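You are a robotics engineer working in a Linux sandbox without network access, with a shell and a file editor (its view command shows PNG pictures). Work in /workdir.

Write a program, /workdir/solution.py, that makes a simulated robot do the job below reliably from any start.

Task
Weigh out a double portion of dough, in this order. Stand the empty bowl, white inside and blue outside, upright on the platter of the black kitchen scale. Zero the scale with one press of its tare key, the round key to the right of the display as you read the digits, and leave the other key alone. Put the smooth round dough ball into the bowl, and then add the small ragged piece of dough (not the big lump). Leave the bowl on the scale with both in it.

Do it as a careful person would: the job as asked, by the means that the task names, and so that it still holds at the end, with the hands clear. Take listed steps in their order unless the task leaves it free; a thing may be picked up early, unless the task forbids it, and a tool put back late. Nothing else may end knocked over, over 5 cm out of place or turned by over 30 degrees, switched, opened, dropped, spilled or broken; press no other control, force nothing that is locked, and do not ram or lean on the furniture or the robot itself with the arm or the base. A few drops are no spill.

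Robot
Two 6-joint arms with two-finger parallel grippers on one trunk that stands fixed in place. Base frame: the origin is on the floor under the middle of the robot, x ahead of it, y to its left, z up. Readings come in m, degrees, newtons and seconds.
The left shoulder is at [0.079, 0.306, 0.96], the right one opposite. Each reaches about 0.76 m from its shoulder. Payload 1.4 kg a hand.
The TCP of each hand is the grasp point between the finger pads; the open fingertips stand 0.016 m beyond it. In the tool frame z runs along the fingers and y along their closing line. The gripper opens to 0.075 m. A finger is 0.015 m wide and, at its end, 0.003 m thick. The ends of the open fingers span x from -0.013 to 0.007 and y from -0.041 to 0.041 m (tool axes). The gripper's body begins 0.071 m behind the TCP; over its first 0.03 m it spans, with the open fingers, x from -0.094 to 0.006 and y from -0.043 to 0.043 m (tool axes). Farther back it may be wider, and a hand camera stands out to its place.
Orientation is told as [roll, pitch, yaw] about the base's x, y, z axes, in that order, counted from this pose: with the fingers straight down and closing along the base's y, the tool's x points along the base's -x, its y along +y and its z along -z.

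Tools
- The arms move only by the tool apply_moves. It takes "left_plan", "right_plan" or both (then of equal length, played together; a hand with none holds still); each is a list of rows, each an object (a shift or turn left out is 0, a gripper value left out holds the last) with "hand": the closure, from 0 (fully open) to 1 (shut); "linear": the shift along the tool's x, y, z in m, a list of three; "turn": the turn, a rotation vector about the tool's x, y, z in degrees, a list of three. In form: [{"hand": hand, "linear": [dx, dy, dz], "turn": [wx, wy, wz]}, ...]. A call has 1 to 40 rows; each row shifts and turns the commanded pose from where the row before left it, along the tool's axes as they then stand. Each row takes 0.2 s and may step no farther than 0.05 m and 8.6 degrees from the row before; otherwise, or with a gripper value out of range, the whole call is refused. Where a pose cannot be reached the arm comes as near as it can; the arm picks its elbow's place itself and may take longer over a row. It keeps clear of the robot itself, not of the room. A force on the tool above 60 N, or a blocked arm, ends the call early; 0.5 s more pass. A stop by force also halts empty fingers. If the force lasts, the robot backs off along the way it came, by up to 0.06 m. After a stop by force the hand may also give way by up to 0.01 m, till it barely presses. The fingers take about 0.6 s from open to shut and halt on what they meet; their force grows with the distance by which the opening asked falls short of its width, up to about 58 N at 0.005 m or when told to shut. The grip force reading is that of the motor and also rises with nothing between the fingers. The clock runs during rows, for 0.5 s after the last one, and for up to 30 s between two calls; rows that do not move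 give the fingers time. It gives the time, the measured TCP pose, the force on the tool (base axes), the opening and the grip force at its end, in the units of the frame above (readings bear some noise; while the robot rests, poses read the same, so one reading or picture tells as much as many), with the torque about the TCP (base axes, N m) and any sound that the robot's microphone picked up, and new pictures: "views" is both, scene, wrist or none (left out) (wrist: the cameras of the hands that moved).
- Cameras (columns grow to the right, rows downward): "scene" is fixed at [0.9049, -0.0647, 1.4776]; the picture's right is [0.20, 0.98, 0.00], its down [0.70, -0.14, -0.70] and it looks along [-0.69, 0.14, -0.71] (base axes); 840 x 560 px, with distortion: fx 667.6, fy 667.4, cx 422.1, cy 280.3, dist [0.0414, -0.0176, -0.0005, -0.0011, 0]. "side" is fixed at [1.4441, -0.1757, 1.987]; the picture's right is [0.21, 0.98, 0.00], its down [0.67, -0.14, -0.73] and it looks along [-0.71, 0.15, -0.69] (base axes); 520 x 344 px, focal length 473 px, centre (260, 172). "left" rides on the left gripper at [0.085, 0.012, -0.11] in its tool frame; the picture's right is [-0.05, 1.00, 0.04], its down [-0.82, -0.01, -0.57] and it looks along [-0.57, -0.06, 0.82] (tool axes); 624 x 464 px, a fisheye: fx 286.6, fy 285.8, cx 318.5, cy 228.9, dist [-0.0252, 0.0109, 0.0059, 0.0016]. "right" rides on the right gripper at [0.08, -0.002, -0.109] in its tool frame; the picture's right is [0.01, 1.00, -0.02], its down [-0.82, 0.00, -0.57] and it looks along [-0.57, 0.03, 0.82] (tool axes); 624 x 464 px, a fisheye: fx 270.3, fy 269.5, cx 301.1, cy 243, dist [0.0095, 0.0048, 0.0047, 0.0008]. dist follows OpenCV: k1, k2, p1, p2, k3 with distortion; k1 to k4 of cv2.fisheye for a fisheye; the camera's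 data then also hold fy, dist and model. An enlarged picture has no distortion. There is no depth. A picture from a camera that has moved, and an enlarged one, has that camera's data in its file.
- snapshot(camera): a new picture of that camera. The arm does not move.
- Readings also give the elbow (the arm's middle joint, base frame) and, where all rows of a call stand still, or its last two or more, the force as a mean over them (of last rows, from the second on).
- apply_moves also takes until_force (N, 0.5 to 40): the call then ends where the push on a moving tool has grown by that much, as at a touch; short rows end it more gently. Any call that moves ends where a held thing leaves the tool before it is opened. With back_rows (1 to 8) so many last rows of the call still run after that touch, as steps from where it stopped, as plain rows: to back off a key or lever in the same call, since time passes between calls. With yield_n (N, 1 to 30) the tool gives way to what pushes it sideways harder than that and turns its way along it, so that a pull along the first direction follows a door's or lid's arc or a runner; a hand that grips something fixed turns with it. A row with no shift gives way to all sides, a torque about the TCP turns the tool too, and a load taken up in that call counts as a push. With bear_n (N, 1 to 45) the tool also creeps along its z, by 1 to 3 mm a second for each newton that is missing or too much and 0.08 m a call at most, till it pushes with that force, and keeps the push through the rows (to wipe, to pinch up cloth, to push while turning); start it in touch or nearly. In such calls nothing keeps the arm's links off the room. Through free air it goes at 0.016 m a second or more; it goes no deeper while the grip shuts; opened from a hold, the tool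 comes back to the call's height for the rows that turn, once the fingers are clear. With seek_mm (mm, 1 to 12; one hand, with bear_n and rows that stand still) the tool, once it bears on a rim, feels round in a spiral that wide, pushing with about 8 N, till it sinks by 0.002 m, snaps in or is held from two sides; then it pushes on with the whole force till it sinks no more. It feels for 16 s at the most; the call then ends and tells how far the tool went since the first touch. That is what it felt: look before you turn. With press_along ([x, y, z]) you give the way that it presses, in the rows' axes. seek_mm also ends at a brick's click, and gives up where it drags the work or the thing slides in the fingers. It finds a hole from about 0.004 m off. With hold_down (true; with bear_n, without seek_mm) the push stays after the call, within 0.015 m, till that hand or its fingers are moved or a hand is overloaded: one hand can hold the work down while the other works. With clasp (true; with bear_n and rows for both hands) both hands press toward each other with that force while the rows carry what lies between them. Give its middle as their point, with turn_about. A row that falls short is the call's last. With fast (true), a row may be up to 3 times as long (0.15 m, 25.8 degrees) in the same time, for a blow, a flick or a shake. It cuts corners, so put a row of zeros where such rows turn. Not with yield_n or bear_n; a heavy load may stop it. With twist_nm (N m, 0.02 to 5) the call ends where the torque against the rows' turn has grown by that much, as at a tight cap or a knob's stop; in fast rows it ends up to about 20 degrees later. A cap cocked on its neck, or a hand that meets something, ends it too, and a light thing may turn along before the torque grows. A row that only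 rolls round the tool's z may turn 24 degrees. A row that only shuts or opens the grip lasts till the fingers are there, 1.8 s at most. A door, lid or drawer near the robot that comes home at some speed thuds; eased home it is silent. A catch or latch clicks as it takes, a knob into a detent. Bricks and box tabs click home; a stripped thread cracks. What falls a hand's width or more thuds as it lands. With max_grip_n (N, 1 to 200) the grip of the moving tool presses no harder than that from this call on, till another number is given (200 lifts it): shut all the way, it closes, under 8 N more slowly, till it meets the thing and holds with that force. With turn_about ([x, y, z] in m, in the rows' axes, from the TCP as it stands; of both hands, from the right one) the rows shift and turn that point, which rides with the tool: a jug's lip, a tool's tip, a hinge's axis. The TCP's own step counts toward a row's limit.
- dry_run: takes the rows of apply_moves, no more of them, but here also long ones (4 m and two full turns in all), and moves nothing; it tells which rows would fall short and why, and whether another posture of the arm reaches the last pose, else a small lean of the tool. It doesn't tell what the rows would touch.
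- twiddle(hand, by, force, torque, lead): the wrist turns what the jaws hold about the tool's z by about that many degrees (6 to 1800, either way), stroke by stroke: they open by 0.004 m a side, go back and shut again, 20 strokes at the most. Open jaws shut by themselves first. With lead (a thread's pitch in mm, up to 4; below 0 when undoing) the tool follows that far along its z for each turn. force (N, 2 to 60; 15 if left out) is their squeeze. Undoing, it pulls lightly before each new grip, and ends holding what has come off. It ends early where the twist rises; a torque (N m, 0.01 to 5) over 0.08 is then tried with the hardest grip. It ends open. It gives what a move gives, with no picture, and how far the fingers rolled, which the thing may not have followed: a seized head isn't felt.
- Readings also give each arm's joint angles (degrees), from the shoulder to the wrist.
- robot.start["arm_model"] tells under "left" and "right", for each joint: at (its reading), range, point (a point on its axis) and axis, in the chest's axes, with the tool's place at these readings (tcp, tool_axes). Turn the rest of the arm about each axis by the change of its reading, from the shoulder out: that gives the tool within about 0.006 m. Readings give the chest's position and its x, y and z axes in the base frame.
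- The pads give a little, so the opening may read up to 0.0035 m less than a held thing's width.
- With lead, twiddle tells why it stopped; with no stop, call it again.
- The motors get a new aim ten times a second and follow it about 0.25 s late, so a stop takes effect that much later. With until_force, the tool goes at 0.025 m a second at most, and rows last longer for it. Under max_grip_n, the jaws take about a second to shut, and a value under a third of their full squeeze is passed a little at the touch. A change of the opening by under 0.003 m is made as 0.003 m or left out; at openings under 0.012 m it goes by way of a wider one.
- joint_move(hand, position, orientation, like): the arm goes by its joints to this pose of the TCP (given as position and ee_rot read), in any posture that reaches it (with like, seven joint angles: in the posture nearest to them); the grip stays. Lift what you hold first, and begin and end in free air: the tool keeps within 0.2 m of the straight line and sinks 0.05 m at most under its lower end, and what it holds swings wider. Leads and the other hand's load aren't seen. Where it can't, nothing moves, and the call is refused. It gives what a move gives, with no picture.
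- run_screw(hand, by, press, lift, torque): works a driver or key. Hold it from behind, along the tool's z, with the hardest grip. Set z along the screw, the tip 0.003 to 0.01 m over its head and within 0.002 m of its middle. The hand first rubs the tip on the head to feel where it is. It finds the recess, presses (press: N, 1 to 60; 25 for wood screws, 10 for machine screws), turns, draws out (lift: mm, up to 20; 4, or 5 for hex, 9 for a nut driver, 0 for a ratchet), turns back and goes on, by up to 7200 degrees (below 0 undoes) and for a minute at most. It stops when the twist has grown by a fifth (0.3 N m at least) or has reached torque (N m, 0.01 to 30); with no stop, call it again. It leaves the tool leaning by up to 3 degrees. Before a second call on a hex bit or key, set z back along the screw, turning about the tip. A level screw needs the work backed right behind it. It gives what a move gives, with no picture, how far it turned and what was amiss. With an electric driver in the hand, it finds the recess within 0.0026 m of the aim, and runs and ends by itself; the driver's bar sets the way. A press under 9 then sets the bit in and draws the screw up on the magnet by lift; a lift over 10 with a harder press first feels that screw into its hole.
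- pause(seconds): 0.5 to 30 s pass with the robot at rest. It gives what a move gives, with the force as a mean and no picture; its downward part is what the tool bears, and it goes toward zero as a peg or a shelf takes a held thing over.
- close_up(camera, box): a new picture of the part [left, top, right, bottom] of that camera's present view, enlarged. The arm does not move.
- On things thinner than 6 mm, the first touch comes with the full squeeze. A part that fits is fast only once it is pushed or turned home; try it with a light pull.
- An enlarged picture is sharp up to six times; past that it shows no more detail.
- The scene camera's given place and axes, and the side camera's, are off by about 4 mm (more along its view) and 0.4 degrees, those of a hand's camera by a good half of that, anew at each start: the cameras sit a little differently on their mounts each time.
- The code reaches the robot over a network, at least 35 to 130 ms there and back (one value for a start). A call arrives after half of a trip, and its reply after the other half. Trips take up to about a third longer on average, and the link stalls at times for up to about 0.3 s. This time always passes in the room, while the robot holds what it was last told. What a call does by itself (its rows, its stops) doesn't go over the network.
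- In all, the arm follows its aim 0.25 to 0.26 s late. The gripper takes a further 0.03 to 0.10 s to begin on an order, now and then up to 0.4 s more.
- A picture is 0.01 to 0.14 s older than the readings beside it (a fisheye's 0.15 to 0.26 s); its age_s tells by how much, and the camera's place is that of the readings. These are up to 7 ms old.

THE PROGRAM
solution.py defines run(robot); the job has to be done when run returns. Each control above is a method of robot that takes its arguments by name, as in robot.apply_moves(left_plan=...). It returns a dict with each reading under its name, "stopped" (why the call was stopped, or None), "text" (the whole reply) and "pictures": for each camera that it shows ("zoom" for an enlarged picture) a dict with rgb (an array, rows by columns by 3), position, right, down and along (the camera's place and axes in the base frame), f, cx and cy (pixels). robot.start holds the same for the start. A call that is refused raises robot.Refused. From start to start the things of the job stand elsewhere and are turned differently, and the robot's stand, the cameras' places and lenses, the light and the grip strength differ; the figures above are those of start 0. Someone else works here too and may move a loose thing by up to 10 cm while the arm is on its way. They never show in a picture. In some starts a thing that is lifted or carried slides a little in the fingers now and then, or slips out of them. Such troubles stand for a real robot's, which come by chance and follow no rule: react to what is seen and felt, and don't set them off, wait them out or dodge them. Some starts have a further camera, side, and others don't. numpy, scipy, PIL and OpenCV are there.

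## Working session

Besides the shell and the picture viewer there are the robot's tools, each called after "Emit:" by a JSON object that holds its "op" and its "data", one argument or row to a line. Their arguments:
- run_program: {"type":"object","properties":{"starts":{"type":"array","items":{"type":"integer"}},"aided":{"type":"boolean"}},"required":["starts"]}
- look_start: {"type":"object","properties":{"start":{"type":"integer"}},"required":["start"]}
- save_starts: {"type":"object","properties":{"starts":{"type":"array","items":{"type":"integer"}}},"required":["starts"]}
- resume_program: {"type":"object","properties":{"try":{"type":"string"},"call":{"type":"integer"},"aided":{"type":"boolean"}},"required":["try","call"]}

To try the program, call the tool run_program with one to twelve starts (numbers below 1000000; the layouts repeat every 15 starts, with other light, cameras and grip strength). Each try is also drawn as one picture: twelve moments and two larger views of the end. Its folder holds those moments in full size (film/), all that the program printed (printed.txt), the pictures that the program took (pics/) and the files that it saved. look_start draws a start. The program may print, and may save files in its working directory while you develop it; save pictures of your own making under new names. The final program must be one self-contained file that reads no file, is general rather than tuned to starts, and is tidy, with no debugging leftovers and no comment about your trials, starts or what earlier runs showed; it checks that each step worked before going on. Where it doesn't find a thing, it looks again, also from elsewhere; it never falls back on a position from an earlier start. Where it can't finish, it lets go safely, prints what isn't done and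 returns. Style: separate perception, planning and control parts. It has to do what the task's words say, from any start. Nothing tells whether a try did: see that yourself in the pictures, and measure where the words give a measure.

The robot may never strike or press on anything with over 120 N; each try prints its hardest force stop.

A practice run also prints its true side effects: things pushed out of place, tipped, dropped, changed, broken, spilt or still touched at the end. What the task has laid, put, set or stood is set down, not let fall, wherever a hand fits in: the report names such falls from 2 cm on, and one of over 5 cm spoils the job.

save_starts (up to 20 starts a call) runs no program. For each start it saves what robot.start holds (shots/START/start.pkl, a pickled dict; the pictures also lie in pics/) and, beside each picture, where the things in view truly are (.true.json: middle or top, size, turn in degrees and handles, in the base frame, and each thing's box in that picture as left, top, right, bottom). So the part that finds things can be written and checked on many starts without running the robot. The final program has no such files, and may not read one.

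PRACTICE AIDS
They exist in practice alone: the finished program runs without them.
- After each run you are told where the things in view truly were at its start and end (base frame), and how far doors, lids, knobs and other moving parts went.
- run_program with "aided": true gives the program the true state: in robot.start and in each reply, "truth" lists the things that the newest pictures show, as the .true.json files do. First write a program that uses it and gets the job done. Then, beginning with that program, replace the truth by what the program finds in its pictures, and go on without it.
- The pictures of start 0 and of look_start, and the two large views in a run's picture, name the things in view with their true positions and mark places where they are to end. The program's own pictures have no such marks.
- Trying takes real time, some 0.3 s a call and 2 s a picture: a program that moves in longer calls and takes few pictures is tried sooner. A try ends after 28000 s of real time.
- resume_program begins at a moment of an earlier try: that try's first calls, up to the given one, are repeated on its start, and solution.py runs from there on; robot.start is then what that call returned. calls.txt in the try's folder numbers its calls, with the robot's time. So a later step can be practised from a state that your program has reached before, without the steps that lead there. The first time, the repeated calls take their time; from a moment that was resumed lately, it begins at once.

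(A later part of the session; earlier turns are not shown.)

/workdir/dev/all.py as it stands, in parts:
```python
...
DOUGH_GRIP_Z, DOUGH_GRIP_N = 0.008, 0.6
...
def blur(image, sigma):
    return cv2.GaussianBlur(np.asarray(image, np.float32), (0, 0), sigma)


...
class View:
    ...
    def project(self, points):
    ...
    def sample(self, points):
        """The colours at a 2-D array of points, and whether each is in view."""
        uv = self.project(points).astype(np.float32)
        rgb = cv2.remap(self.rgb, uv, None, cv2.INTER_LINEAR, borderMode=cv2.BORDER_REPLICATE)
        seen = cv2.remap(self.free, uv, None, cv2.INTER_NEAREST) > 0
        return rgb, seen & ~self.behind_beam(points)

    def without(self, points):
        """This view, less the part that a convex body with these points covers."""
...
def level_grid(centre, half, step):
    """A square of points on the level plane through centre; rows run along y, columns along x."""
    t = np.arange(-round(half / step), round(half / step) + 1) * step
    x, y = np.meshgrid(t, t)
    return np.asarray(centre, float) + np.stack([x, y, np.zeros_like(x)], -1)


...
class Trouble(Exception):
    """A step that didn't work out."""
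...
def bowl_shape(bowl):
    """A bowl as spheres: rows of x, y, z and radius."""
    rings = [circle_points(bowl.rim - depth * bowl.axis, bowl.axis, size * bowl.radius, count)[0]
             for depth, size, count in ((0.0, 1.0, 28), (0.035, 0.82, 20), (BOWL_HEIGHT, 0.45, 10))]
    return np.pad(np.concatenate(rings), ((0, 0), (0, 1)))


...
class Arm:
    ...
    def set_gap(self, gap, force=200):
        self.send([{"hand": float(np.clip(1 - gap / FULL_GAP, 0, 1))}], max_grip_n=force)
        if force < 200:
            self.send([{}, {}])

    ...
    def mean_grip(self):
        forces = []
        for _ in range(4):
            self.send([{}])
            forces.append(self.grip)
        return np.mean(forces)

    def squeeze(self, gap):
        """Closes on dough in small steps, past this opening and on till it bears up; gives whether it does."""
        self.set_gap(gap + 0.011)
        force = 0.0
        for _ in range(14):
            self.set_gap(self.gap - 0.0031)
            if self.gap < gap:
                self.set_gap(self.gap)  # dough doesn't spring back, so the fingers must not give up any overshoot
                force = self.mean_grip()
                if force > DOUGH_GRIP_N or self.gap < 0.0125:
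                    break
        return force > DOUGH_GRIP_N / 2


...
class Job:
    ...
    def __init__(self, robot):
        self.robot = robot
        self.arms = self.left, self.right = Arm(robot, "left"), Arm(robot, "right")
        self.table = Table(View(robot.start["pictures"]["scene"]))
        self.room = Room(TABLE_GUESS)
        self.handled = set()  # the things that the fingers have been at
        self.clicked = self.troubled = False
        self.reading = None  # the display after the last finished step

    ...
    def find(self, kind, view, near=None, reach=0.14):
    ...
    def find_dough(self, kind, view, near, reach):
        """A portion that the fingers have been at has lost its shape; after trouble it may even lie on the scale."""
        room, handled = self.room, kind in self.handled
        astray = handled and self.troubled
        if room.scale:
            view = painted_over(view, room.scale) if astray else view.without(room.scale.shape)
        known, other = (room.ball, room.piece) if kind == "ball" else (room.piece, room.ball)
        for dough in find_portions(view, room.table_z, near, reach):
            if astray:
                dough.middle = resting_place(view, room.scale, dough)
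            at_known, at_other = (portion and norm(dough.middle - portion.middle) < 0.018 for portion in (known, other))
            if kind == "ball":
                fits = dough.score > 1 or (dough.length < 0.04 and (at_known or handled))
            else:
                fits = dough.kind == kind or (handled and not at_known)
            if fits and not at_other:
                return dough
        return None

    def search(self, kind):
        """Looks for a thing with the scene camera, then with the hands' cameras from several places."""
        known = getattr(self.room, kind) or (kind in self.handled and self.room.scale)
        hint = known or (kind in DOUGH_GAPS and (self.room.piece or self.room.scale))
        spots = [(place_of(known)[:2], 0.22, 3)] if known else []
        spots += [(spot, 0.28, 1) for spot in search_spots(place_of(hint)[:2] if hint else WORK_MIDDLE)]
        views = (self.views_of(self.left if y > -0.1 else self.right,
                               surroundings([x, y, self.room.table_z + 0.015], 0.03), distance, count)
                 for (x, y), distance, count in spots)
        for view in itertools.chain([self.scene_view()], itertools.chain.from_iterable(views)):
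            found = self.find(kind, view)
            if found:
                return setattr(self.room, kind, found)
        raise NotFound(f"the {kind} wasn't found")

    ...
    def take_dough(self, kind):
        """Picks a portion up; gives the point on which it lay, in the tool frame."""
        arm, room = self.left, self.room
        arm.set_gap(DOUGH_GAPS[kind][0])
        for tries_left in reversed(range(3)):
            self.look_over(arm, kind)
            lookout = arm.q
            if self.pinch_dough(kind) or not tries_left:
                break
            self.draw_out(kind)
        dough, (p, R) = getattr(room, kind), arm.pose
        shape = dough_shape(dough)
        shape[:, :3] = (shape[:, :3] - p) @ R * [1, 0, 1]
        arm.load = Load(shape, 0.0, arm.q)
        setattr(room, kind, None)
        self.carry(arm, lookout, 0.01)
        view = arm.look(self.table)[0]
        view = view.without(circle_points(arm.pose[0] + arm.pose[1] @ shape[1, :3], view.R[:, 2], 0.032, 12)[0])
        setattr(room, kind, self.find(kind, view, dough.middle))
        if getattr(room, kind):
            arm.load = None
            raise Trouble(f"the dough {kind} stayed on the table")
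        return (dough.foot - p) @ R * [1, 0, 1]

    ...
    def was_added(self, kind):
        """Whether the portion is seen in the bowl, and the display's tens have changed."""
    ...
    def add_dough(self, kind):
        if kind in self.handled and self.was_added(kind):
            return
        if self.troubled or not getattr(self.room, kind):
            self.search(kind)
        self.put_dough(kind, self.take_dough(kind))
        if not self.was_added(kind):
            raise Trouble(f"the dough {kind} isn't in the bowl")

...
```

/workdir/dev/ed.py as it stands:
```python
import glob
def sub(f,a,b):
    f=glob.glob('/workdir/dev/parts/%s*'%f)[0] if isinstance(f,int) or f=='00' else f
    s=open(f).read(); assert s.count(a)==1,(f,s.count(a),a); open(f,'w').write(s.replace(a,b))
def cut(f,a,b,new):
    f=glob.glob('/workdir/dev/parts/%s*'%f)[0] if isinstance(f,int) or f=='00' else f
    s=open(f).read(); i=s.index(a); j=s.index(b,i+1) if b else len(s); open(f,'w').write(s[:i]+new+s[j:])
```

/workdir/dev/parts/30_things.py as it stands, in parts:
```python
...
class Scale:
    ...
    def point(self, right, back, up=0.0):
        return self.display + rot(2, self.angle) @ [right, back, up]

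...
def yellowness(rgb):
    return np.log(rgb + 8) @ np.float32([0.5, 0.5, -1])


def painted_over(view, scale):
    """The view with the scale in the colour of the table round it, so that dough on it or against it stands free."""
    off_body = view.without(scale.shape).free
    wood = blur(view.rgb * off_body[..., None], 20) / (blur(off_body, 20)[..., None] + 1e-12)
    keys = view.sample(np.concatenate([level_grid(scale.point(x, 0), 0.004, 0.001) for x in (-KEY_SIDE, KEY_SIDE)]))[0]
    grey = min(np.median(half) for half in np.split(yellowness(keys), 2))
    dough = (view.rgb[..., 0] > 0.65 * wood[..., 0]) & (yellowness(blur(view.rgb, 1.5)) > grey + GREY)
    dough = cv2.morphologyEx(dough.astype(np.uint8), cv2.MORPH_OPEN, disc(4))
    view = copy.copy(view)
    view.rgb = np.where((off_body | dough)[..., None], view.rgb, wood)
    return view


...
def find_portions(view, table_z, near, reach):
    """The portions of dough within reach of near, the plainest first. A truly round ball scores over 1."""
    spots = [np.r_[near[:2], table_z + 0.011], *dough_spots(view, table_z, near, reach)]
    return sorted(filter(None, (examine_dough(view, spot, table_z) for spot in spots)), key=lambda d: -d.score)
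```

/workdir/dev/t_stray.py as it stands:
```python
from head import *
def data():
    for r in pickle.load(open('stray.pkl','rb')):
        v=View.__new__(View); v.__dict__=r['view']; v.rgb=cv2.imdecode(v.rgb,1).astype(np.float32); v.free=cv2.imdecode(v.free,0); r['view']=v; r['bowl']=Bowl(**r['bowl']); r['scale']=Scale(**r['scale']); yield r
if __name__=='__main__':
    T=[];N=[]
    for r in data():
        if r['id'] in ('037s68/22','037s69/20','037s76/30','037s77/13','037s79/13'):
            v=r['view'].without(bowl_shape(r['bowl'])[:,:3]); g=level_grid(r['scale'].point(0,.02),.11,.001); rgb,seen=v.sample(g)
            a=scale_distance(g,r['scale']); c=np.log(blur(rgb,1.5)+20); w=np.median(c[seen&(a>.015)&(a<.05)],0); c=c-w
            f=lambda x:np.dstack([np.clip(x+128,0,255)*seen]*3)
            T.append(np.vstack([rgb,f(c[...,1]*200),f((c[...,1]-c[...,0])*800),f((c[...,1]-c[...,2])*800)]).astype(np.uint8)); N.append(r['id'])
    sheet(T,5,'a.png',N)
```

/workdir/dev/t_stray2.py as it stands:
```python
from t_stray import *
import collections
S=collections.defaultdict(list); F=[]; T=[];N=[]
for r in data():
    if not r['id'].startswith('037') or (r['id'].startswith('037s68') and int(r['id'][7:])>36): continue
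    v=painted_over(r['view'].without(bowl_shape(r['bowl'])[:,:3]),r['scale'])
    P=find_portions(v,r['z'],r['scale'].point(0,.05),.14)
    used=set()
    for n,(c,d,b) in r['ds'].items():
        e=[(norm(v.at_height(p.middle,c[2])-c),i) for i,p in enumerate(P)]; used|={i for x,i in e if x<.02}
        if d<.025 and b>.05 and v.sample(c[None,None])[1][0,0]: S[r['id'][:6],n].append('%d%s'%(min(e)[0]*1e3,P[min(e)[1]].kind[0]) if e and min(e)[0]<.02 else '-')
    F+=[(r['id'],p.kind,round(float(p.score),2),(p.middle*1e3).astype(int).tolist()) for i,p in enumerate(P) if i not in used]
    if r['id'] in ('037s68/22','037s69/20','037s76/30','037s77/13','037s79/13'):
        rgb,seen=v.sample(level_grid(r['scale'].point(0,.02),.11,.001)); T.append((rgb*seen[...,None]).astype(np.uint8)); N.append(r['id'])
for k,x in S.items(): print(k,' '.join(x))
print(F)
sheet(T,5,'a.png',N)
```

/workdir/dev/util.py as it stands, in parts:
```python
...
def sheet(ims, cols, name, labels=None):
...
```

```bash
cd /workdir/dev; python - <<'E'
from ed import *
cut(30,'    keys = view.sample(np.concatenate([level_grid(scale.point(x, 0)','    dough = cv2.morphologyEx(dough.astype','''    grey = yellowness(np.median(view.rgb[view.free > off_body], 0))
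    dough = (view.rgb[..., 0] > 0.65 * wood[..., 0]) & (yellowness(blur(view.rgb, 1.5)) > grey + 0.11)
''')
sub(30,'''    off_body = view.without(scale.shape).free
''','''    off_body = view.without(scale.shape).free
    if (view.free == off_body).all():
        return view
''')
sub(70,'''        """A portion that the fingers have been at has lost its shape; after trouble it may even lie on the scale."""
        room, handled = self.room, kind in self.handled
        astray = handled and self.troubled
''','''        """A portion that the fingers have been at has lost its shape; one lost on its way may lie on the scale."""
        room, handled, astray = self.room, kind in self.handled, kind in self.carried
''')
sub(70,'''        self.handled = set()  # the things that the fingers have been at
''','''        self.handled, self.carried = set(), set()  # the things that the fingers have been at, and have taken away
''')
sub(70,"(kind in self.handled and self.room.scale)","(kind in self.carried and self.room.scale)")
sub(70,'''        setattr(room, kind, self.find(kind, view, dough.middle))
        if getattr(room, kind):
            arm.load = None
            raise Trouble(f"the dough {kind} stayed on the table")
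''','''        left_behind = self.find(kind, view, dough.middle)
        if left_behind and not arm.feels_dough():
            setattr(room, kind, left_behind)
            arm.load = None
            raise Trouble(f"the dough {kind} stayed on the table")
        self.carried.add(kind)
''')
sub(70,"        if kind in self.handled and self.was_added(kind):","        if kind in self.carried and self.was_added(kind):")
sub(60,'''    def squeeze(self, gap):''','''    def feels_dough(self):
        """Whether the fingers bear on something, if need be after closing a little farther."""
        if self.mean_grip() < DOUGH_GRIP_N and self.gap > 0.0125:
            self.set_gap(self.gap - 0.0031)
        return self.mean_grip() > DOUGH_GRIP_N / 2

    def squeeze(self, gap):''')
E
sed -i "s/    if not r\['id'\].startswith('037') or (/    if (/; s/r\['id'\]\[:6\],n/r['id'].split('\/')[0],n[:5]/" t_stray2.py; python t_stray2.py | cut -c1-700
```

```text
('037s68', 'dough') 6b 3b 6b 8b 10b 8b 5b 7b - 6b - 6b - 4b 6b 6b - 6b 3b 4b 7b
('037s68', 'torn ') - - 3p - - - - - - - -
('037s69', 'dough') 8b 10b 11b 13b 11b 7b 4b 8b 6b 2b 10b
('037s69', 'torn ') 5p 4p - - 5p - 4p
('037s76', 'dough') 3b 0b 1b 2b 1b 2b 2b 3b
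('037s76', 'torn ') - - -
('037s77', 'dough') - 2b 6b 2b 3b 3b 5b 1b 9b 1b 8b 6b 3b - -
('037s79', 'dough') 1b 1b 3p 2b 0b - 3b 15b 5b 1b - 0b 2b 0b 3p - 1b
('038s68', 'dough') 1b 8b 2b 7b 7b 0b 9b
('038s68', 'torn ') 5b - - - 10b 1p 1p
('038s76', 'torn ') - - 1p - - - 0p 1p 1p 0p - - 2p 1p 0p 1p 1p 0p 0p 2p 0p 0p 1p -
('038s77', 'dough') - 3b 6b 1b 7b - 10b 7b 8b
('038s77', 'torn ') - 4p 14p 6p 5p - 6p 4p 5p 5p 7p
('038s79', 'dough') 1b 5b - 0b 0b 2b 5b 4b 0b -
('040s3014', 'dough') -
[('037s79/9', 'ball', 0.74, [332, 109, 725]), ('038s69/19', 'ball', 0.7, [333, -54, 720]), ('038s69/19', 'ball', 0.69, [332, -54, 720]), ('038s69/21', 'ball', 0.69, [332, -54, 720]), ('038s69/21', 'ball', 0.69, [332, -54, 720]), ('038s76/38', 'ball', 0.7, [308, -28, 726]), ('038s76/38', 'ball', 0.7, [308, -28, 726]), ('038s76/46', 'ball', 0.67, [306, -25, 726]), ('038s76/46', 'ball', 0.67, [306, -25, 726]), ('038s76/50', 'ball', 0.77, [307, -24, 726]), ('038s76/50', 'ball', 0.77, [307, -24, 726]), ('038s76/54', 'ball', 0.65, [307, -25, 726]), ('038s76/54', 'ball', 0.65, [307, -25, 726]), ('038s77/21', 'ball', 1.83, [275, 170, 739]), ('038s79/9', 'ball', 0.77, [334, 111, 725]), ('038s79/11', 
```

```bash
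cd /workdir/dev; cat > t_stray5.py <<'E'
from t_stray import *
T=[];N=[]
for r in data():
    if r['id'] not in ('037s79/9','038s69/19','038s76/38','038s79/9','037s69/15','038s79/11'): continue
    v=painted_over(r['view'].without(bowl_shape(r['bowl'])[:,:3]),r['scale']); im=(v.rgb*(.5+.5*v.free[...,None])).astype(np.uint8)
    for p in find_portions(v,r['z'],r['scale'].point(0,.05),.14): cv2.circle(im,tuple(v.project(p.middle).astype(int).tolist()),30,(255,0,0),2)
    T.append(cv2.resize(im,None,fx=.6,fy=.6)); N.append(r['id'])
sheet(T,3,'a.png',N)
E
python t_stray5.py
```

```text
(no output)
```

View /workdir/view/a.png

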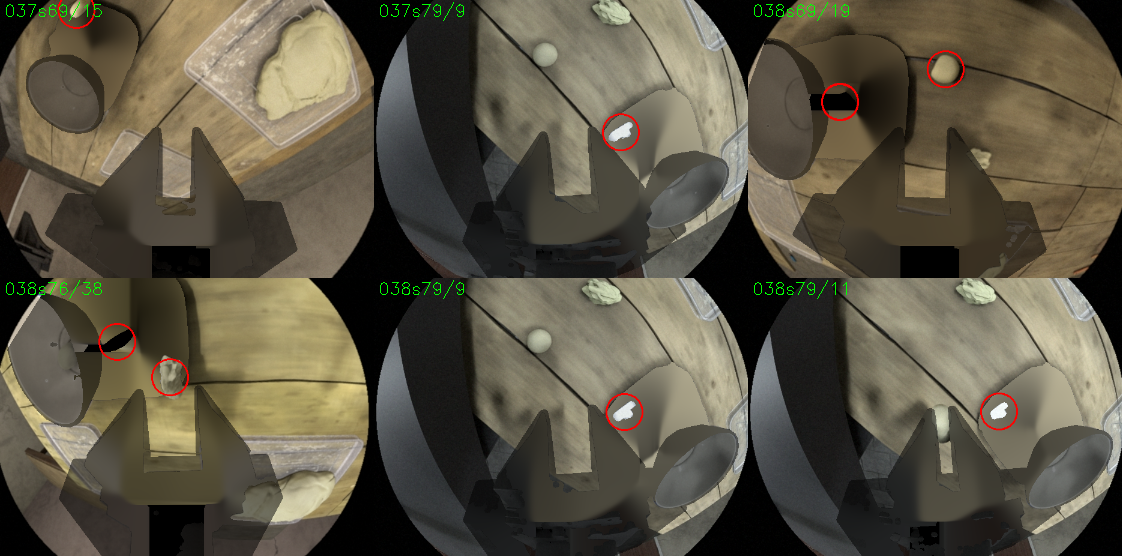

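```bash
cd /workdir/dev; cat ed.py; cat build.sh; wc -l parts/*.py; grep -n "def painted_over" -A60 parts/30_things.py
```

```text
import glob
def sub(f,a,b):
    f=glob.glob('/workdir/dev/parts/%s*'%f)[0] if isinstance(f,int) or f=='00' else f
    s=open(f).read(); assert s.count(a)==1,(f,s.count(a),a); open(f,'w').write(s.replace(a,b))
def cut(f,a,b,new):
    f=glob.glob('/workdir/dev/parts/%s*'%f)[0] if isinstance(f,int) or f=='00' else f
    s=open(f).read(); i=s.index(a); j=s.index(b,i+1) if b else len(s); open(f,'w').write(s[:i]+new+s[j:])
#!/bin/bash
cd /workdir/dev
if [ "$1" = final ]; then cat parts/*.py > ../solution.py; else cat parts/*.py debug.py > ../solution.py; fi
python -c "compile(open('/workdir/solution.py').read(),'s','exec')"; wc -l ../solution.py
   48 parts/00_head.py
   61 parts/10_geom.py
   89 parts/20_view.py
   32 parts/22_hand.py
  103 parts/25_reg.py
  406 parts/30_things.py
   49 parts/35_display.py
   79 parts/40_kin.py
  297 parts/50_plan.py
  228 parts/60_arm.py
  442 parts/70_job.py
 1834 total
257:def painted_over(view, scale):
258-    """The view with the scale in the colour of the table round it, so that dough on it or against it stands free."""
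259-    off_body = view.without(scale.shape).free
260-    if (view.free == off_body).all():
261-        return view
262-    wood = blur(view.rgb * off_body[..., None], 20) / (blur(off_body, 20)[..., None] + 1e-12)
263-    grey = yellowness(np.median(view.rgb[view.free > off_body], 0))
264-    dough = (view.rgb[..., 0] > 0.65 * wood[..., 0]) & (yellowness(blur(view.rgb, 1.5)) > grey + 0.11)
265-    dough = cv2.morphologyEx(dough.astype(np.uint8), cv2.MORPH_OPEN, disc(4))
266-    view = copy.copy(view)
267-    view.rgb = np.where((off_body | dough)[..., None], view.rgb, wood)
268-    return view
269-
270-
271-def resting_place(view, scale, dough):
272-    """The middle of a portion that was taken to lie on the table, raised if it lies on the scale instead."""
273-    halfway = view.at_height(dough.middle, dough.middle[2] + KEY_HEIGHT / 2)
274-    local = ((halfway - scale.display) @ rot(2, scale.angle))[:2]
275-    on_scale = cv2.pointPolygonTest(scale_outline()[0].astype(np.float32), local.tolist(), True) > -0.004
276-    return view.at_height(dough.middle, dough.middle[2] + on_scale * KEY_HEIGHT)
277-
278-
279-def facing_grid(view, middle, half, step):
280-    """A square of points round middle, at right angles to the line of sight."""
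281-    along = unit(middle - view.p)
282-    right = unit(np.cross(view.R[:, 1], along))
283-    return middle + level_grid([0, 0, 0], half, step) @ np.array([right, np.cross(along, right), along])
284-
285-
286-def trace_outline(inside, edges, middle):
287-    """The closed line round middle that takes in the inside (0 to 1) and keeps to edges; and how well it does."""
288-    radii, count = np.arange(8, 72), 64
289-    ways = heading(np.arange(count) * 2 * np.pi / count)[:, :2]
290-    inside, edges = (cv2.remap(image, (middle + radii[:, None] * ways[:, None]).astype(np.float32), None,
291-                               cv2.INTER_LINEAR, borderMode=cv2.BORDER_REPLICATE) for image in (inside, edges))
292-    edges = np.abs((edges * ways[:, None]).sum(-1))
293-    gain = 0.5 * np.cumsum(inside - 0.5, axis=1) + edges
294-    bend = 0.05 * (radii[:, None] - radii) ** 2
295-    total, back = np.zeros(len(radii)), []
296-    for k in range(3 * count):
297-        back.append((total - bend).argmax(1))
298-        total = (total - bend).max(1) + gain[k % count]
299-    path = [total.argmax()]
300-    for links in back[:0:-1]:
301-        path.append(links[path[-1]])
302-    path = path[::-1][count:2 * count]
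303-    return middle + radii[path, None] * ways, edges[np.arange(count), path].mean()
304-
305-
306-def outline_moments(outline):
307-    """The middle and the covariance of the area within an outline."""
308-    origin = outline.mean(0)
309-    m = cv2.moments((outline - origin).astype(np.float32))
310-    return (origin + np.array([m["m10"], m["m01"]]) / m["m00"],
311-            np.array([[m["mu20"], m["mu11"]], [m["mu11"], m["mu02"]]]) / m["m00"])
312-
313-
314-def dough_cues(rgb):
315-    """Brightness and tint (green against red), each in units of how much the table's wood varies.
316-
317-    Dough is brighter than wood in the same light; its tint is mostly higher even in shade."""
```

```bash
cd /workdir/dev; cat t_stray2.py; echo ------; cat t_stray5.py; echo -----; cat x2.py; echo ----; cat debug.py
```

```text
from t_stray import *
import collections
S=collections.defaultdict(list); F=[]; T=[];N=[]
for r in data():
    if (r['id'].startswith('037s68') and int(r['id'][7:])>36): continue
    v=painted_over(r['view'].without(bowl_shape(r['bowl'])[:,:3]),r['scale'])
    P=find_portions(v,r['z'],r['scale'].point(0,.05),.14)
    used=set()
    for n,(c,d,b) in r['ds'].items():
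        e=[(norm(v.at_height(p.middle,c[2])-c),i) for i,p in enumerate(P)]; used|={i for x,i in e if x<.02}
        if d<.025 and b>.05 and v.sample(c[None,None])[1][0,0]: S[r['id'].split('/')[0],n[:5]].append('%d%s'%(min(e)[0]*1e3,P[min(e)[1]].kind[0]) if e and min(e)[0]<.02 else '-')
    F+=[(r['id'],p.kind,round(float(p.score),2),(p.middle*1e3).astype(int).tolist()) for i,p in enumerate(P) if i not in used]
    if r['id'] in ('037s68/22','037s69/20','037s76/30','037s77/13','037s79/13'):
        rgb,seen=v.sample(level_grid(r['scale'].point(0,.02),.11,.001)); T.append((rgb*seen[...,None]).astype(np.uint8)); N.append(r['id'])
for k,x in S.items(): print(k,' '.join(x))
print(F)
sheet(T,5,'a.png',N)
------
from t_stray import *
T=[];N=[]
for r in data():
    if r['id'] not in ('037s79/9','038s69/19','038s76/38','038s79/9','037s69/15','038s79/11'): continue
    v=painted_over(r['view'].without(bowl_shape(r['bowl'])[:,:3]),r['scale']); im=(v.rgb*(.5+.5*v.free[...,None])).astype(np.uint8)
    for p in find_portions(v,r['z'],r['scale'].point(0,.05),.14): cv2.circle(im,tuple(v.project(p.middle).astype(int).tolist()),30,(255,0,0),2)
    T.append(cv2.resize(im,None,fx=.6,fy=.6)); N.append(r['id'])
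sheet(T,3,'a.png',N)
-----

_pd = Job.put_dough; _DR = set()
def _put(s, kind, held):
    rng = np.random.default_rng(int(abs(s.robot.start['left_position'][1]) * 1e4) + len(kind))
    if kind not in _DR:
        _DR.add(kind); arm = s.left; f = rng.uniform(0, 1)
        p, R = arm.pose; a = arm.model.pose(arm.load.taken_at)[0]; b = s.room.bowl.rim + 0.1 * unit((p - s.room.bowl.rim) * [1, 1, 0])
        t = np.r_[(p + f * (b - p))[:2], s.room.table_z + 0.12]
        s.carry(arm, arm.model.joints(t, R)); g = arm.gap; arm.set_gap(0.035); arm.send([{}] * 3); arm.set_gap(g); _log('DROPPED', kind, _mm(t))
    return _pd(s, kind, held)
Job.put_dough = _put
----


# ---- development only
import pickle, time, traceback
np.set_printoptions(suppress=True, linewidth=200, precision=4)
_LOG = open('log.txt', 'w'); _V = []; _T = {}; _ST = {'t': 0, 'n': 0}
def _log(*a):
    _LOG.write('%5.1f #%d ' % (_ST['t'], _ST['n']) + ' '.join(str(x) for x in a) + '\n'); _LOG.flush()
_print = print
def print(*a):
    _log('PRINT', *a); _print(*a)
class _Spy:
    def __init__(s, r):
        s.r = r; s.start = r.start; s.Refused = r.Refused; s.note(r.start)
    def note(s, rep):
        _ST['t'] = rep.get('time_s', _ST['t'])
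        for t in rep.get('truth') or []:
            o = _T.get(t['name']); _T[t['name']] = t
            if o and 'centre' in t and norm(np.subtract(t['centre'], o['centre'])) > .0025: _log('   truth moved', t['name'], t['centre'], t.get('tilt'))
            if t['name'].endswith('key') and abs(t['now']) > 1e-4: _log('   key', t['name'], t['now'])
    def __getattr__(s, k):
        def f(**kw):
            rep = getattr(s.r, k)(**kw); _ST['n'] += 1; s.note(rep)
            extra = [l for l in rep['text'].split('\n') if not l.startswith(('left_', 'right_', 'chest', 'time_s'))]
            if k in ('apply_moves', 'joint_move') and (rep['stopped'] or any(w in ' '.join(extra) for w in ('short', 'sound', 'thud', 'click'))): _log('   TEXT', extra)
            if k == 'dry_run' and 'short' in rep['text']: _log('   DRY', rep['text'][:200])
            return rep
        return f
def _wrap(c, n, after):
    g = getattr(c, n)
    def f(*a, **k):
        t = time.process_time(); r = g(*a, **k); after(r, time.process_time() - t, *a, **k); return r
    setattr(c, n, f)
def _mm(v): return (np.asarray(v) * 1e3).round(1)
_wrap(Table, 'register', lambda r, t, s, v, span, *a, **k: _ST.update(area=r[0]))
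def _lk(r, t, s, *a, **k):
    v = copy.copy(r[0]); v.rgb = cv2.imencode('.png', v.rgb.astype(np.uint8))[1]; v.free = cv2.imencode('.png', v.free)[1]
    _V.append(dict(view=v.__dict__, truth=copy.deepcopy(_T), pose=s.pose, q=s.q, offsets=s.model.offsets, cam=(s.camera.p, s.camera.R), gap=s.gap, z=a[0].z, t=_ST['t'], step=_ST.get('step'), room={k: getattr(x, '__dict__', x) for k, x in _ST['job'].room.__dict__.items()}))
    _log('look', len(_V) - 1, s.name, 'ok' if r[1] else 'NOT REGISTERED', 'area %.3f' % _ST['area'], 'jump', _mm(s.pose[0] - r[0].pivot), 'tcp', _mm(s.pose[0] - [0, 0, a[0].z]), 'cpu %.1f' % t)
_wrap(Arm, 'look', _lk)
_N = dict(bowl='cereal bowl', scale='tare key', ball='dough ball', piece='torn dough piece')
def _fd(r, t, s, kind, view, *a, **k):
    p = None if r is None else r.tare_key if kind == 'scale' else place_of(r)
    _log('find', kind, 'hand' if view.fisheye else 'scene', 'NONE' if r is None else '%s err %s score %.2f' % (_mm(p), _mm(p - _T[_N[kind]]['centre']) if _N[kind] in _T else '', r.score), 'cpu %.1f' % t)
_wrap(Job, 'find', _fd)
_wrap(Job, '__init__', lambda r, t, s, *a: _ST.update(job=s))
_wrap(Planner, 'best', lambda r, t, s, *a, **k: _log('plan', a[-1], np.degrees(r).round().astype(int), 'ypr', Rotation.from_matrix(s.model.pose(r)[1] @ FINGERS_DOWN).as_euler('ZYX', degrees=True).round().astype(int), 'clear', _mm(s.clearances(r)).round().astype(int), 'cpu %.1f' % t))
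_wrap(Planner, 'route', lambda r, t, s, *a: _log('route', len(r), 'cpu %.1f' % t))
_wrap(Arm, 'travel', lambda r, t, s, pl, q, *a, **k: _log('arrived', _mm(s.pose[0] - s.model.pose(q)[0]), 'F', s.reply[s.name + '_force'], 'gap', s.gap, s.grip))
_wrap(Arm, 'set_gap', lambda r, t, s, *a, **k: _log('grip', s.gap, s.reply[s.name + '_grip_force']))
_F = []; _G = []
_wrap(Arm, 'send', lambda r, t, s, rows, **k: _G.append((s.name, _ST['t'], s.gap, s.grip, bool(s.load), any('hand' in x for x in rows), min([norm(s.pose[0] - _T[n]['centre']) for n in ('dough ball', 'torn dough piece') if n in _T] + [9]))))
_wrap(Arm, 'play', lambda r, t, s, *a: _F.append((s.name, _ST['t'], s.aim.copy(), s.q.copy(), s.gap)))
def _fo(r, t, s, path, *a):
    if _ST.get('step') == 'draw_out':
        p, R = s.pose; _log('  at tip', _mm(p + R @ [-.005, 0, TIP_Z] - [0, 0, _ST['job'].table.z]), 'miss', _mm(p - s.model.pose(path[-1])[0]), 'F', s.reply[s.name + '_force'], 'ball', _T.get('dough ball', {}).get('centre'))
_wrap(Arm, 'follow', _fo)
_sink = Arm.sink
def _s(s, *a, **k):
    for x in _sink(s, *a, **k):
        _log('sink', _mm(x), _mm(s.pose[0]), s.reply[s.name + '_force']); yield x
Arm.sink = _s
def _wf(n, after):
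    g = globals()[n]
    def f(*a, **k):
        r = g(*a, **k); after(r, *a, **k); return r
    globals()[n] = f
_wf('fit_held_rim', lambda f, v, b, *a: _log('held', _mm(b.rim), b.axis.round(3), f and (_mm(f.rim - b.rim).tolist(), f.axis.round(3).tolist(), round(float(f.score), 2))))
_wf('depth_in_pads', lambda r, p: np.ndim(p) == 1 and _log('depth', _mm(r), _mm(p)))
_wf('tens_change', lambda r, *a: _log('tens_change %.2f' % r))
_wf('shows_one_digit', lambda r, *a: _log('one_digit', r))
_wf('bowl_contents', lambda r, *a: _log('contents', r[0], _mm(r[1])))
_wrap(Job, 'scene_view', lambda r, t, s: _log('scene view'))
for _n in ('place_bowl', 'tare', 'add_dough', 'withdraw', 'put_back', 'release', 'readings', 'search', 'take_dough', 'put_dough', 'press_key', 'draw_out', 'pinch_dough', 'look_over'):
    def _pre(n=_n, g=getattr(Job, _n)):
        def f(s, *a, **k):
            _ST['step'] = n; _log('==', n, *[x for x in a if isinstance(x, str)]); return g(s, *a, **k)
        setattr(Job, n, f)
    _pre()
_run = run
def run(robot):
    try: _run(_Spy(robot))
    except Exception as e: print('EXC', repr(e)); _log(traceback.format_exc())
    pickle.dump(_G, open('grip.pkl', 'wb')); pickle.dump(_F, open('joints.pkl', 'wb')); pickle.dump(_V, open('views.pkl', 'wb'))
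```

```bash
cd /workdir/dev; cat parts/00* parts/10* parts/20* parts/22* parts/25*
```

```text
"""Weigh out a double portion of dough: bowl on the scale, tare, dough ball in, ragged piece in.

Perception finds the hands' true places by matching their pictures to the table's grain in the
scene picture, and the things by their shapes. Planning picks grasps and paths that keep the hand
clear of the robot's own beam and of the things. Control moves the soft arms and checks each step.
"""
import contextlib
import copy
import itertools
import re
from dataclasses import dataclass, replace

import cv2
import numpy as np
from scipy.linalg import block_diag
from scipy.optimize import least_squares
from scipy.spatial.transform import Rotation

# The robot: the beam that carries both arms, and the fingers (tool frame).
BEAM_LOW, BEAM_HIGH = np.array([-0.08, -0.43, 0.80]), np.array([0.16, 0.43, 0.86])
ROBOT_POSTS = [((0.0, 0.0, 0.0), 0.07), ((0.06, 0.3, 0.86), 0.06), ((0.06, -0.3, 0.86), 0.06)]  # foot, radius
GUARD_MARGIN = 0.006  # how far the robot's own guard keeps the hand from the beam
FULL_GAP, RELEASE_GAP = 0.075, 0.03
TIP_Z = 0.016
FINGER_SECTIONS = [(TIP_Z, -0.005, 0.003), (-0.011, -0.026, 0.007), (-0.048, -0.072, 0.022),
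                   (-0.053, -0.09, 0.024)]  # z, x of the slanted edge, thickness
FINGER_OUTLINE = [((0.0076, 0.0214, -0.0467), (0.0076, 0.0064, -0.0107)),
                  ((0.0076, 0.0064, -0.0107), (0.0076, 0.0027, 0.0123)),
                  ((-0.0044, 0.0, 0.0133), (-0.0114, -0.0003, 0.0033)),
                  ((-0.0114, -0.0003, 0.0033), (-0.0644, 0.0045, -0.0447))]  # the edges that its camera sees
WORK_MIDDLE = np.array([0.37, 0.1])  # the middle of the space before the robot

# Nominal sizes in m. The table's height is only the first guess of a measurement.
TABLE_GUESS = 0.72
BOWL_RADIUS, BOWL_HEIGHT, BOWL_FLOOR, BOWL_FOOT = 0.0745, 0.068, 0.011, 0.033
SCALE_HALF = np.array([0.080, 0.106])
DISPLAY_TO_MIDDLE, DISPLAY_TO_PLATTER = 0.075, 0.103
PLATTER_HEIGHT, KEY_HEIGHT, KEY_RADIUS, KEY_SIDE = 0.028, 0.022, 0.009, 0.047
BALL_RADIUS, PIECE_HEIGHT = 0.0125, 0.018
DISPLAY_STEP = 0.0004  # a pixel of the display's picture
TENS_SPAN = (-0.023, -0.014)  # where the tens stand, from the display's middle

# How things are taken.
PINCH_LEAN, PINCH_DEPTH, PINCH_GAP, BOWL_GRIP_N = np.radians(20), 0.016, 0.04, 60
DOUGH_GRIP_Z, DOUGH_GRIP_N = 0.008, 0.6
DOUGH_GAPS = {"ball": (0.041, 0.0215), "piece": (0.05, 0.018)}  # round it, and the widest that holds it


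# ---------------------------------------------------------------- geometry

UP = np.array([0.0, 0.0, 1.0])
FINGERS_DOWN = np.diag([-1.0, 1.0, -1.0])


def unit(v):
    v = np.asarray(v, float)
    return v / np.linalg.norm(v, axis=-1, keepdims=True)


def norm(v):
    return np.linalg.norm(v, axis=-1)


def rot(axis, angle):
    """Rotation matrices about coordinate axis 0, 1 or 2."""
    angle = np.asarray(angle, float)
    i, j = (axis + 1) % 3, (axis + 2) % 3
    R = np.zeros(angle.shape + (3, 3))
    R[..., axis, axis] = 1
    R[..., i, i] = R[..., j, j] = np.cos(angle)
    R[..., j, i] = np.sin(angle)
    R[..., i, j] = -np.sin(angle)
    return R


def turn(vector):
    return Rotation.from_rotvec(vector).as_matrix()


def turn_of(R):
    return Rotation.from_matrix(R).as_rotvec()


def turn_between(a, b):
    """The shortest turn that takes the direction a to b."""
    axis = np.cross(a, b)
    return turn(unit(axis + 1e-12) * np.arctan2(norm(axis), a @ b))


def heading(angle):
    """Level unit vectors at these compass angles."""
    angle = np.asarray(angle, float)
    return np.stack([np.cos(angle), np.sin(angle), np.zeros_like(angle)], -1)


def line(a, b, spacing):
    return np.linspace(a, b, int(norm(np.subtract(b, a)) / spacing) + 2)


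def box_distance(beyond):
    """The signed distance to a box, from how far a point lies beyond its faces along each axis."""
    return norm(np.maximum(beyond, 0)) + np.minimum(beyond.max(-1), 0)


def combinations(*values):
    """All combinations of the values, as one flat array for each argument."""
    return [grid.ravel() for grid in np.meshgrid(*values, indexing="ij")]


# ---------------------------------------------------------------- perception

def blur(image, sigma):
    return cv2.GaussianBlur(np.asarray(image, np.float32), (0, 0), sigma)


def disc(radius):
    return cv2.getStructuringElement(cv2.MORPH_ELLIPSE, (2 * int(radius) + 1,) * 2)


class View:
    """A picture together with its camera's lens and place."""

    def __init__(self, picture):
        self.rgb = np.asarray(picture["rgb"], np.float32)
        self.p = np.array(picture["position"], float)
        u, _, vt = np.linalg.svd(np.array([picture[k] for k in ("right", "down", "along")], float).T)
        self.R = u @ vt
        self.focal = np.array([picture["f"], picture.get("fy", picture["f"])], float)
        self.centre = np.array([picture["cx"], picture["cy"]], float) - 0.5
        self.fisheye = picture.get("model") == "fisheye"
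        self.dist = np.array(picture.get("dist", np.zeros(5)), float)
        self.size = np.array(self.rgb.shape[1::-1])
        self.free = np.ones(self.rgb.shape[:2], np.uint8)  # 0 where the robot blocks the view
        self.pivot = self.p  # the point whose place is best known: of a hand's camera, the TCP

    def shift(self, change):
        self.p, self.R = self.p + change[:3], turn(change[3:]) @ self.R

    def project(self, points):
        c = (np.asarray(points, float) - self.p) @ self.R
        k = self.dist
        if self.fisheye:
            r = norm(c[..., :2]) + 1e-12
            t = np.arctan2(r, c[..., 2])
            t2 = t * t
            n = c[..., :2] * (t * (1 + t2 * (k[0] + t2 * (k[1] + t2 * (k[2] + t2 * k[3])))) / r)[..., None]
            seen = t < 1.12
        else:
            n = c[..., :2] / np.maximum(c[..., 2:], 1e-6)
            r2 = (n * n).sum(-1, keepdims=True)
            seen = r2[..., 0] < (1.5 if k.any() else 30.0)
            tangential = k[[3, 2]]
            n = n * (1 + r2 * (k[0] + r2 * (k[1] + r2 * k[4])) + 2 * (n @ tangential)[..., None]) + r2 * tangential
        return np.where(seen[..., None], n * self.focal + self.centre, -1e4)

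    def rays(self, pixels):
        n = ((np.asarray(pixels, float) - self.centre) / self.focal).reshape(-1, 1, 2)
        undistort = cv2.fisheye.undistortPoints if self.fisheye else cv2.undistortPoints
        n = undistort(n, np.eye(3), self.dist).reshape(-1, 2)
        return unit(np.c_[n, np.ones(len(n))] @ self.R.T)

    def sample(self, points):
        """The colours at a 2-D array of points, and whether each is in view."""
        uv = self.project(points).astype(np.float32)
        rgb = cv2.remap(self.rgb, uv, None, cv2.INTER_LINEAR, borderMode=cv2.BORDER_REPLICATE)
        seen = cv2.remap(self.free, uv, None, cv2.INTER_NEAREST) > 0
        return rgb, seen & ~self.behind_beam(points)

    def without(self, points):
        """This view, less the part that a convex body with these points covers."""
        view = copy.copy(self)
        view.free = self.free.copy()
        uv = self.project(points)
        uv = uv[uv[:, 0] > -5e3].astype(np.int32)
        if len(uv) > 2:
            cv2.fillConvexPoly(view.free, cv2.convexHull(uv), 0)
            cv2.polylines(view.free, [cv2.convexHull(uv)], True, 0, 8 if self.fisheye else 2)
        return view

    def behind_beam(self, points):
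        way = np.asarray(points, float) - self.p + 1e-9
        margin = 0.005 * self.fisheye
        a, b = (BEAM_LOW - margin - self.p) / way, (BEAM_HIGH + margin - self.p) / way
        return np.maximum(np.minimum(a, b).max(-1), 0) < np.minimum(np.maximum(a, b).min(-1), 1)

    def at_height(self, points, z):
        """Where the lines of sight through these points have the height z."""
        way = np.asarray(points, float) - self.p
        return self.p + way * ((z - self.p[2]) / way[..., 2])[..., None]


def level_grid(centre, half, step):
    """A square of points on the level plane through centre; rows run along y, columns along x."""
    t = np.arange(-round(half / step), round(half / step) + 1) * step
    x, y = np.meshgrid(t, t)
    return np.asarray(centre, float) + np.stack([x, y, np.zeros_like(x)], -1)


def finger_points(gap, spacing):
    """Points along the edges of both fingers, in the tool frame."""
    rings = np.array([[(x, gap / 2 + y, z) for x, y in ((heel, 0), (0.007, 0), (0.007, thick), (heel, thick))]
                      for z, heel, thick in FINGER_SECTIONS])
    edges = [*zip(rings[:-1].reshape(-1, 3), rings[1:].reshape(-1, 3)), *zip(rings[-1], np.roll(rings[-1], 1, 0))]
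    points = np.concatenate([line(a, b, spacing) for a, b in edges])
    return np.r_[points, points * [1, -1, 1]]


def without_gripper(view, gap):
    """A hand view that is placed in the tool frame, less the part that the gripper covers."""
    plate = np.array(list(itertools.product((-0.094, 0.006), (-0.06, 0.06), (-0.058, -0.085, -0.13))))
    for part in (*np.split(finger_points(gap, 0.01), 2), plate):
        view = view.without(part)
    return view


def fit_mount(view, gap):
    """The shift of a hand view (placed in the tool frame) that puts the fingers' outline on their dark edges."""
    half = np.concatenate([np.linspace(a, b, 12) for a, b in FINGER_OUTLINE]) + [0, gap / 2, 0]
    across = np.sign(half[:, :1]) * [0, 0.0006, 0]
    points, across = np.r_[half, half * [1, -1, 1]], np.r_[across, -across]
    shift = np.zeros(3)
    for step, count in ((0.0015, 7), (0.0007, 3), (0.0003, 3)):
        shifts = shift + step * np.array(list(itertools.product(range(-count, count + 1), repeat=3)))
        outer, inner = (np.log(view.sample(points + side - shifts[:, None])[0].mean(-1) + 10)
                        for side in (across, -across))
        scores = np.tanh((outer - inner) / 0.8).mean(1)
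        shift = shifts[scores.argmax()]
    return shift, scores.max()


def grain(view, grid):
    """The pattern of the table's top on a level grid, freed of the lighting, and where it is seen."""
    rgb, seen = view.sample(grid)
    if not seen.any():
        return np.zeros(seen.shape, np.float32), np.zeros(seen.shape, np.float32)
    grey = rgb.mean(-1)
    step = grid[0, 1, 0] - grid[0, 0, 0]
    tone = cv2.medianBlur(grey.astype(np.uint8), 2 * int(0.02 / step) + 1)
    seen &= tone > 0.45 * np.percentile(grey[seen], 85)
    inside = cv2.erode(seen.astype(np.uint8), disc(2)).astype(np.float32)
    level = np.log(grey + 25) * inside
    detail = (blur(level, 1) / (blur(inside, 1) + 1e-4) - blur(level, 4) / (blur(inside, 4) + 1e-4)) * inside
    return detail / np.sqrt(blur(detail ** 2, 4) + 0.008 ** 2), inside


def grid_flow(view, points):
    """How points of a level plane shift in x and y when the camera shifts and turns: shape (..., 2, 6)."""
    way = points - view.p
    motion = np.concatenate([np.broadcast_to(np.eye(3), way.shape[:-1] + (3, 3)),
                             np.cross(np.eye(3), way[..., None, :])], -2)
    slope = (way[..., :2] / way[..., 2:])[..., None, :]
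    return np.swapaxes(motion[..., :2] - slope * motion[..., 2:], -1, -2)


class Table:
    """The table's grain in the scene picture: the map in which the hands' true places are found."""

    def __init__(self, scene):
        self.scene = scene
        self.z = TABLE_GUESS
        self.drift = np.zeros(7)  # corrections so far: the scene camera's shift and turn, the table's height
        self.prior = np.diag(1 / np.array([0.003] * 3 + [0.005] * 3 + [0.03]) ** 2)

    def adopt(self, picture):
        """A later picture of the scene camera, with that camera's corrected place."""
        view = View(picture)
        view.shift(self.drift[:6])
        return view

    def vote(self, view, span):
        """Turns the view by the rotation, up to span about each axis, on which most patches agree."""
        height = view.p[2] - self.z
        step, half, reach = max(0.002, height / 110), 10, 24
        grid = level_grid([*view.p[:2], self.z], min(2.5 * height, 0.55), step)
        mine, inside = grain(view, grid)
        theirs, known = grain(self.scene, grid)
        theirs = np.pad(theirs, reach)
        t = np.linspace(-span, span, 2 * int(span / 0.013) + 1)
        turns = np.stack(np.meshgrid(t, t, t), -1).reshape(-1, 3)
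        moves = np.c_[np.cross(turns, view.p - view.pivot), turns]
        votes = -0.1 * norm(turns)
        for i, j in itertools.product(range(half, len(grid) - half, half), repeat=2):
            patch = np.s_[i - half:i + half + 1, j - half:j + half + 1]
            if inside[patch].mean() > 0.7 and known[patch].any():
                around = theirs[i - half:i + half + 1 + 2 * reach, j - half:j + half + 1 + 2 * reach]
                match = cv2.matchTemplate(around, mine[patch], cv2.TM_CCORR) / mine[patch].size
                match = np.pad(cv2.dilate(np.maximum(match, 0) ** 2, np.ones((3, 3))), 1)
                shift = np.rint(grid_flow(view, grid[i, j]) @ moves.T / step).astype(int)
                column, row = np.clip(shift + reach + 1, 0, 2 * reach + 2)
                votes += match[row, column]
        view.shift(moves[votes.argmax()])

    def register(self, view, span, survey=False):
        """Moves a hand view to where its grain matches the map; gives the matched area and the place's covariance.

        With survey, the table's height and the scene camera's place are corrected as well."""
        first_p, first_R = view.p.copy(), view.R.copy()
        at_tcp = np.eye(6)
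        at_tcp[:3, 3:] = np.cross(np.eye(3), view.pivot - view.p).T
        prior = at_tcp.T @ np.diag(1 / np.array([0.004] * 3 + [0.06] * 3) ** 2) @ at_tcp
        if survey:
            prior = block_diag(prior, self.prior)
        self.vote(view, span)
        for step in [0.005] * 5 + [0.003] * 4 + [0.0018] * 3:
            height = view.p[2] - self.z
            grid = level_grid([*view.p[:2], self.z], min(2.5 * height, 0.45), step)
            (mine, inside), (theirs, known) = grain(view, grid), grain(self.scene, grid)
            match = 2 * blur(mine * theirs, 6) / (blur(mine ** 2 + theirs ** 2, 6) + 0.1) * inside * known
            used = match > 0.3
            points = grid[used]
            weight = 0.05 * np.minimum(2 * match[used] - 0.6, 1) ** 2
            weight /= 1 + (norm(points - view.p) ** 2 / height / 0.6) ** 2
            flow = grid_flow(view, points)
            drift = np.r_[view.p - first_p, turn_of(view.R @ first_R.T)]
            if survey:
                other = grid_flow(self.scene, points)
                flow = np.concatenate([flow, -other, (other - flow)[..., 2:3]], -1)
                drift = np.r_[drift, self.drift]
            gy, gx = np.gradient((mine + theirs) / 2 / step)
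            J = gx[used, None] * flow[:, 0] + gy[used, None] * flow[:, 1]
            information = J.T @ (J * weight[:, None]) + prior
            change = np.linalg.solve(information, J.T @ (weight * (mine - theirs)[used]) - prior @ drift)
            view.shift(change[:6])
            if survey:
                self.correct(change[6:])
        return (match > 0.55).sum() * step ** 2, np.linalg.inv(information[:6, :6])

    def correct(self, change):
        self.drift += change
        self.scene.shift(change[:6])
        self.z += change[6]
```

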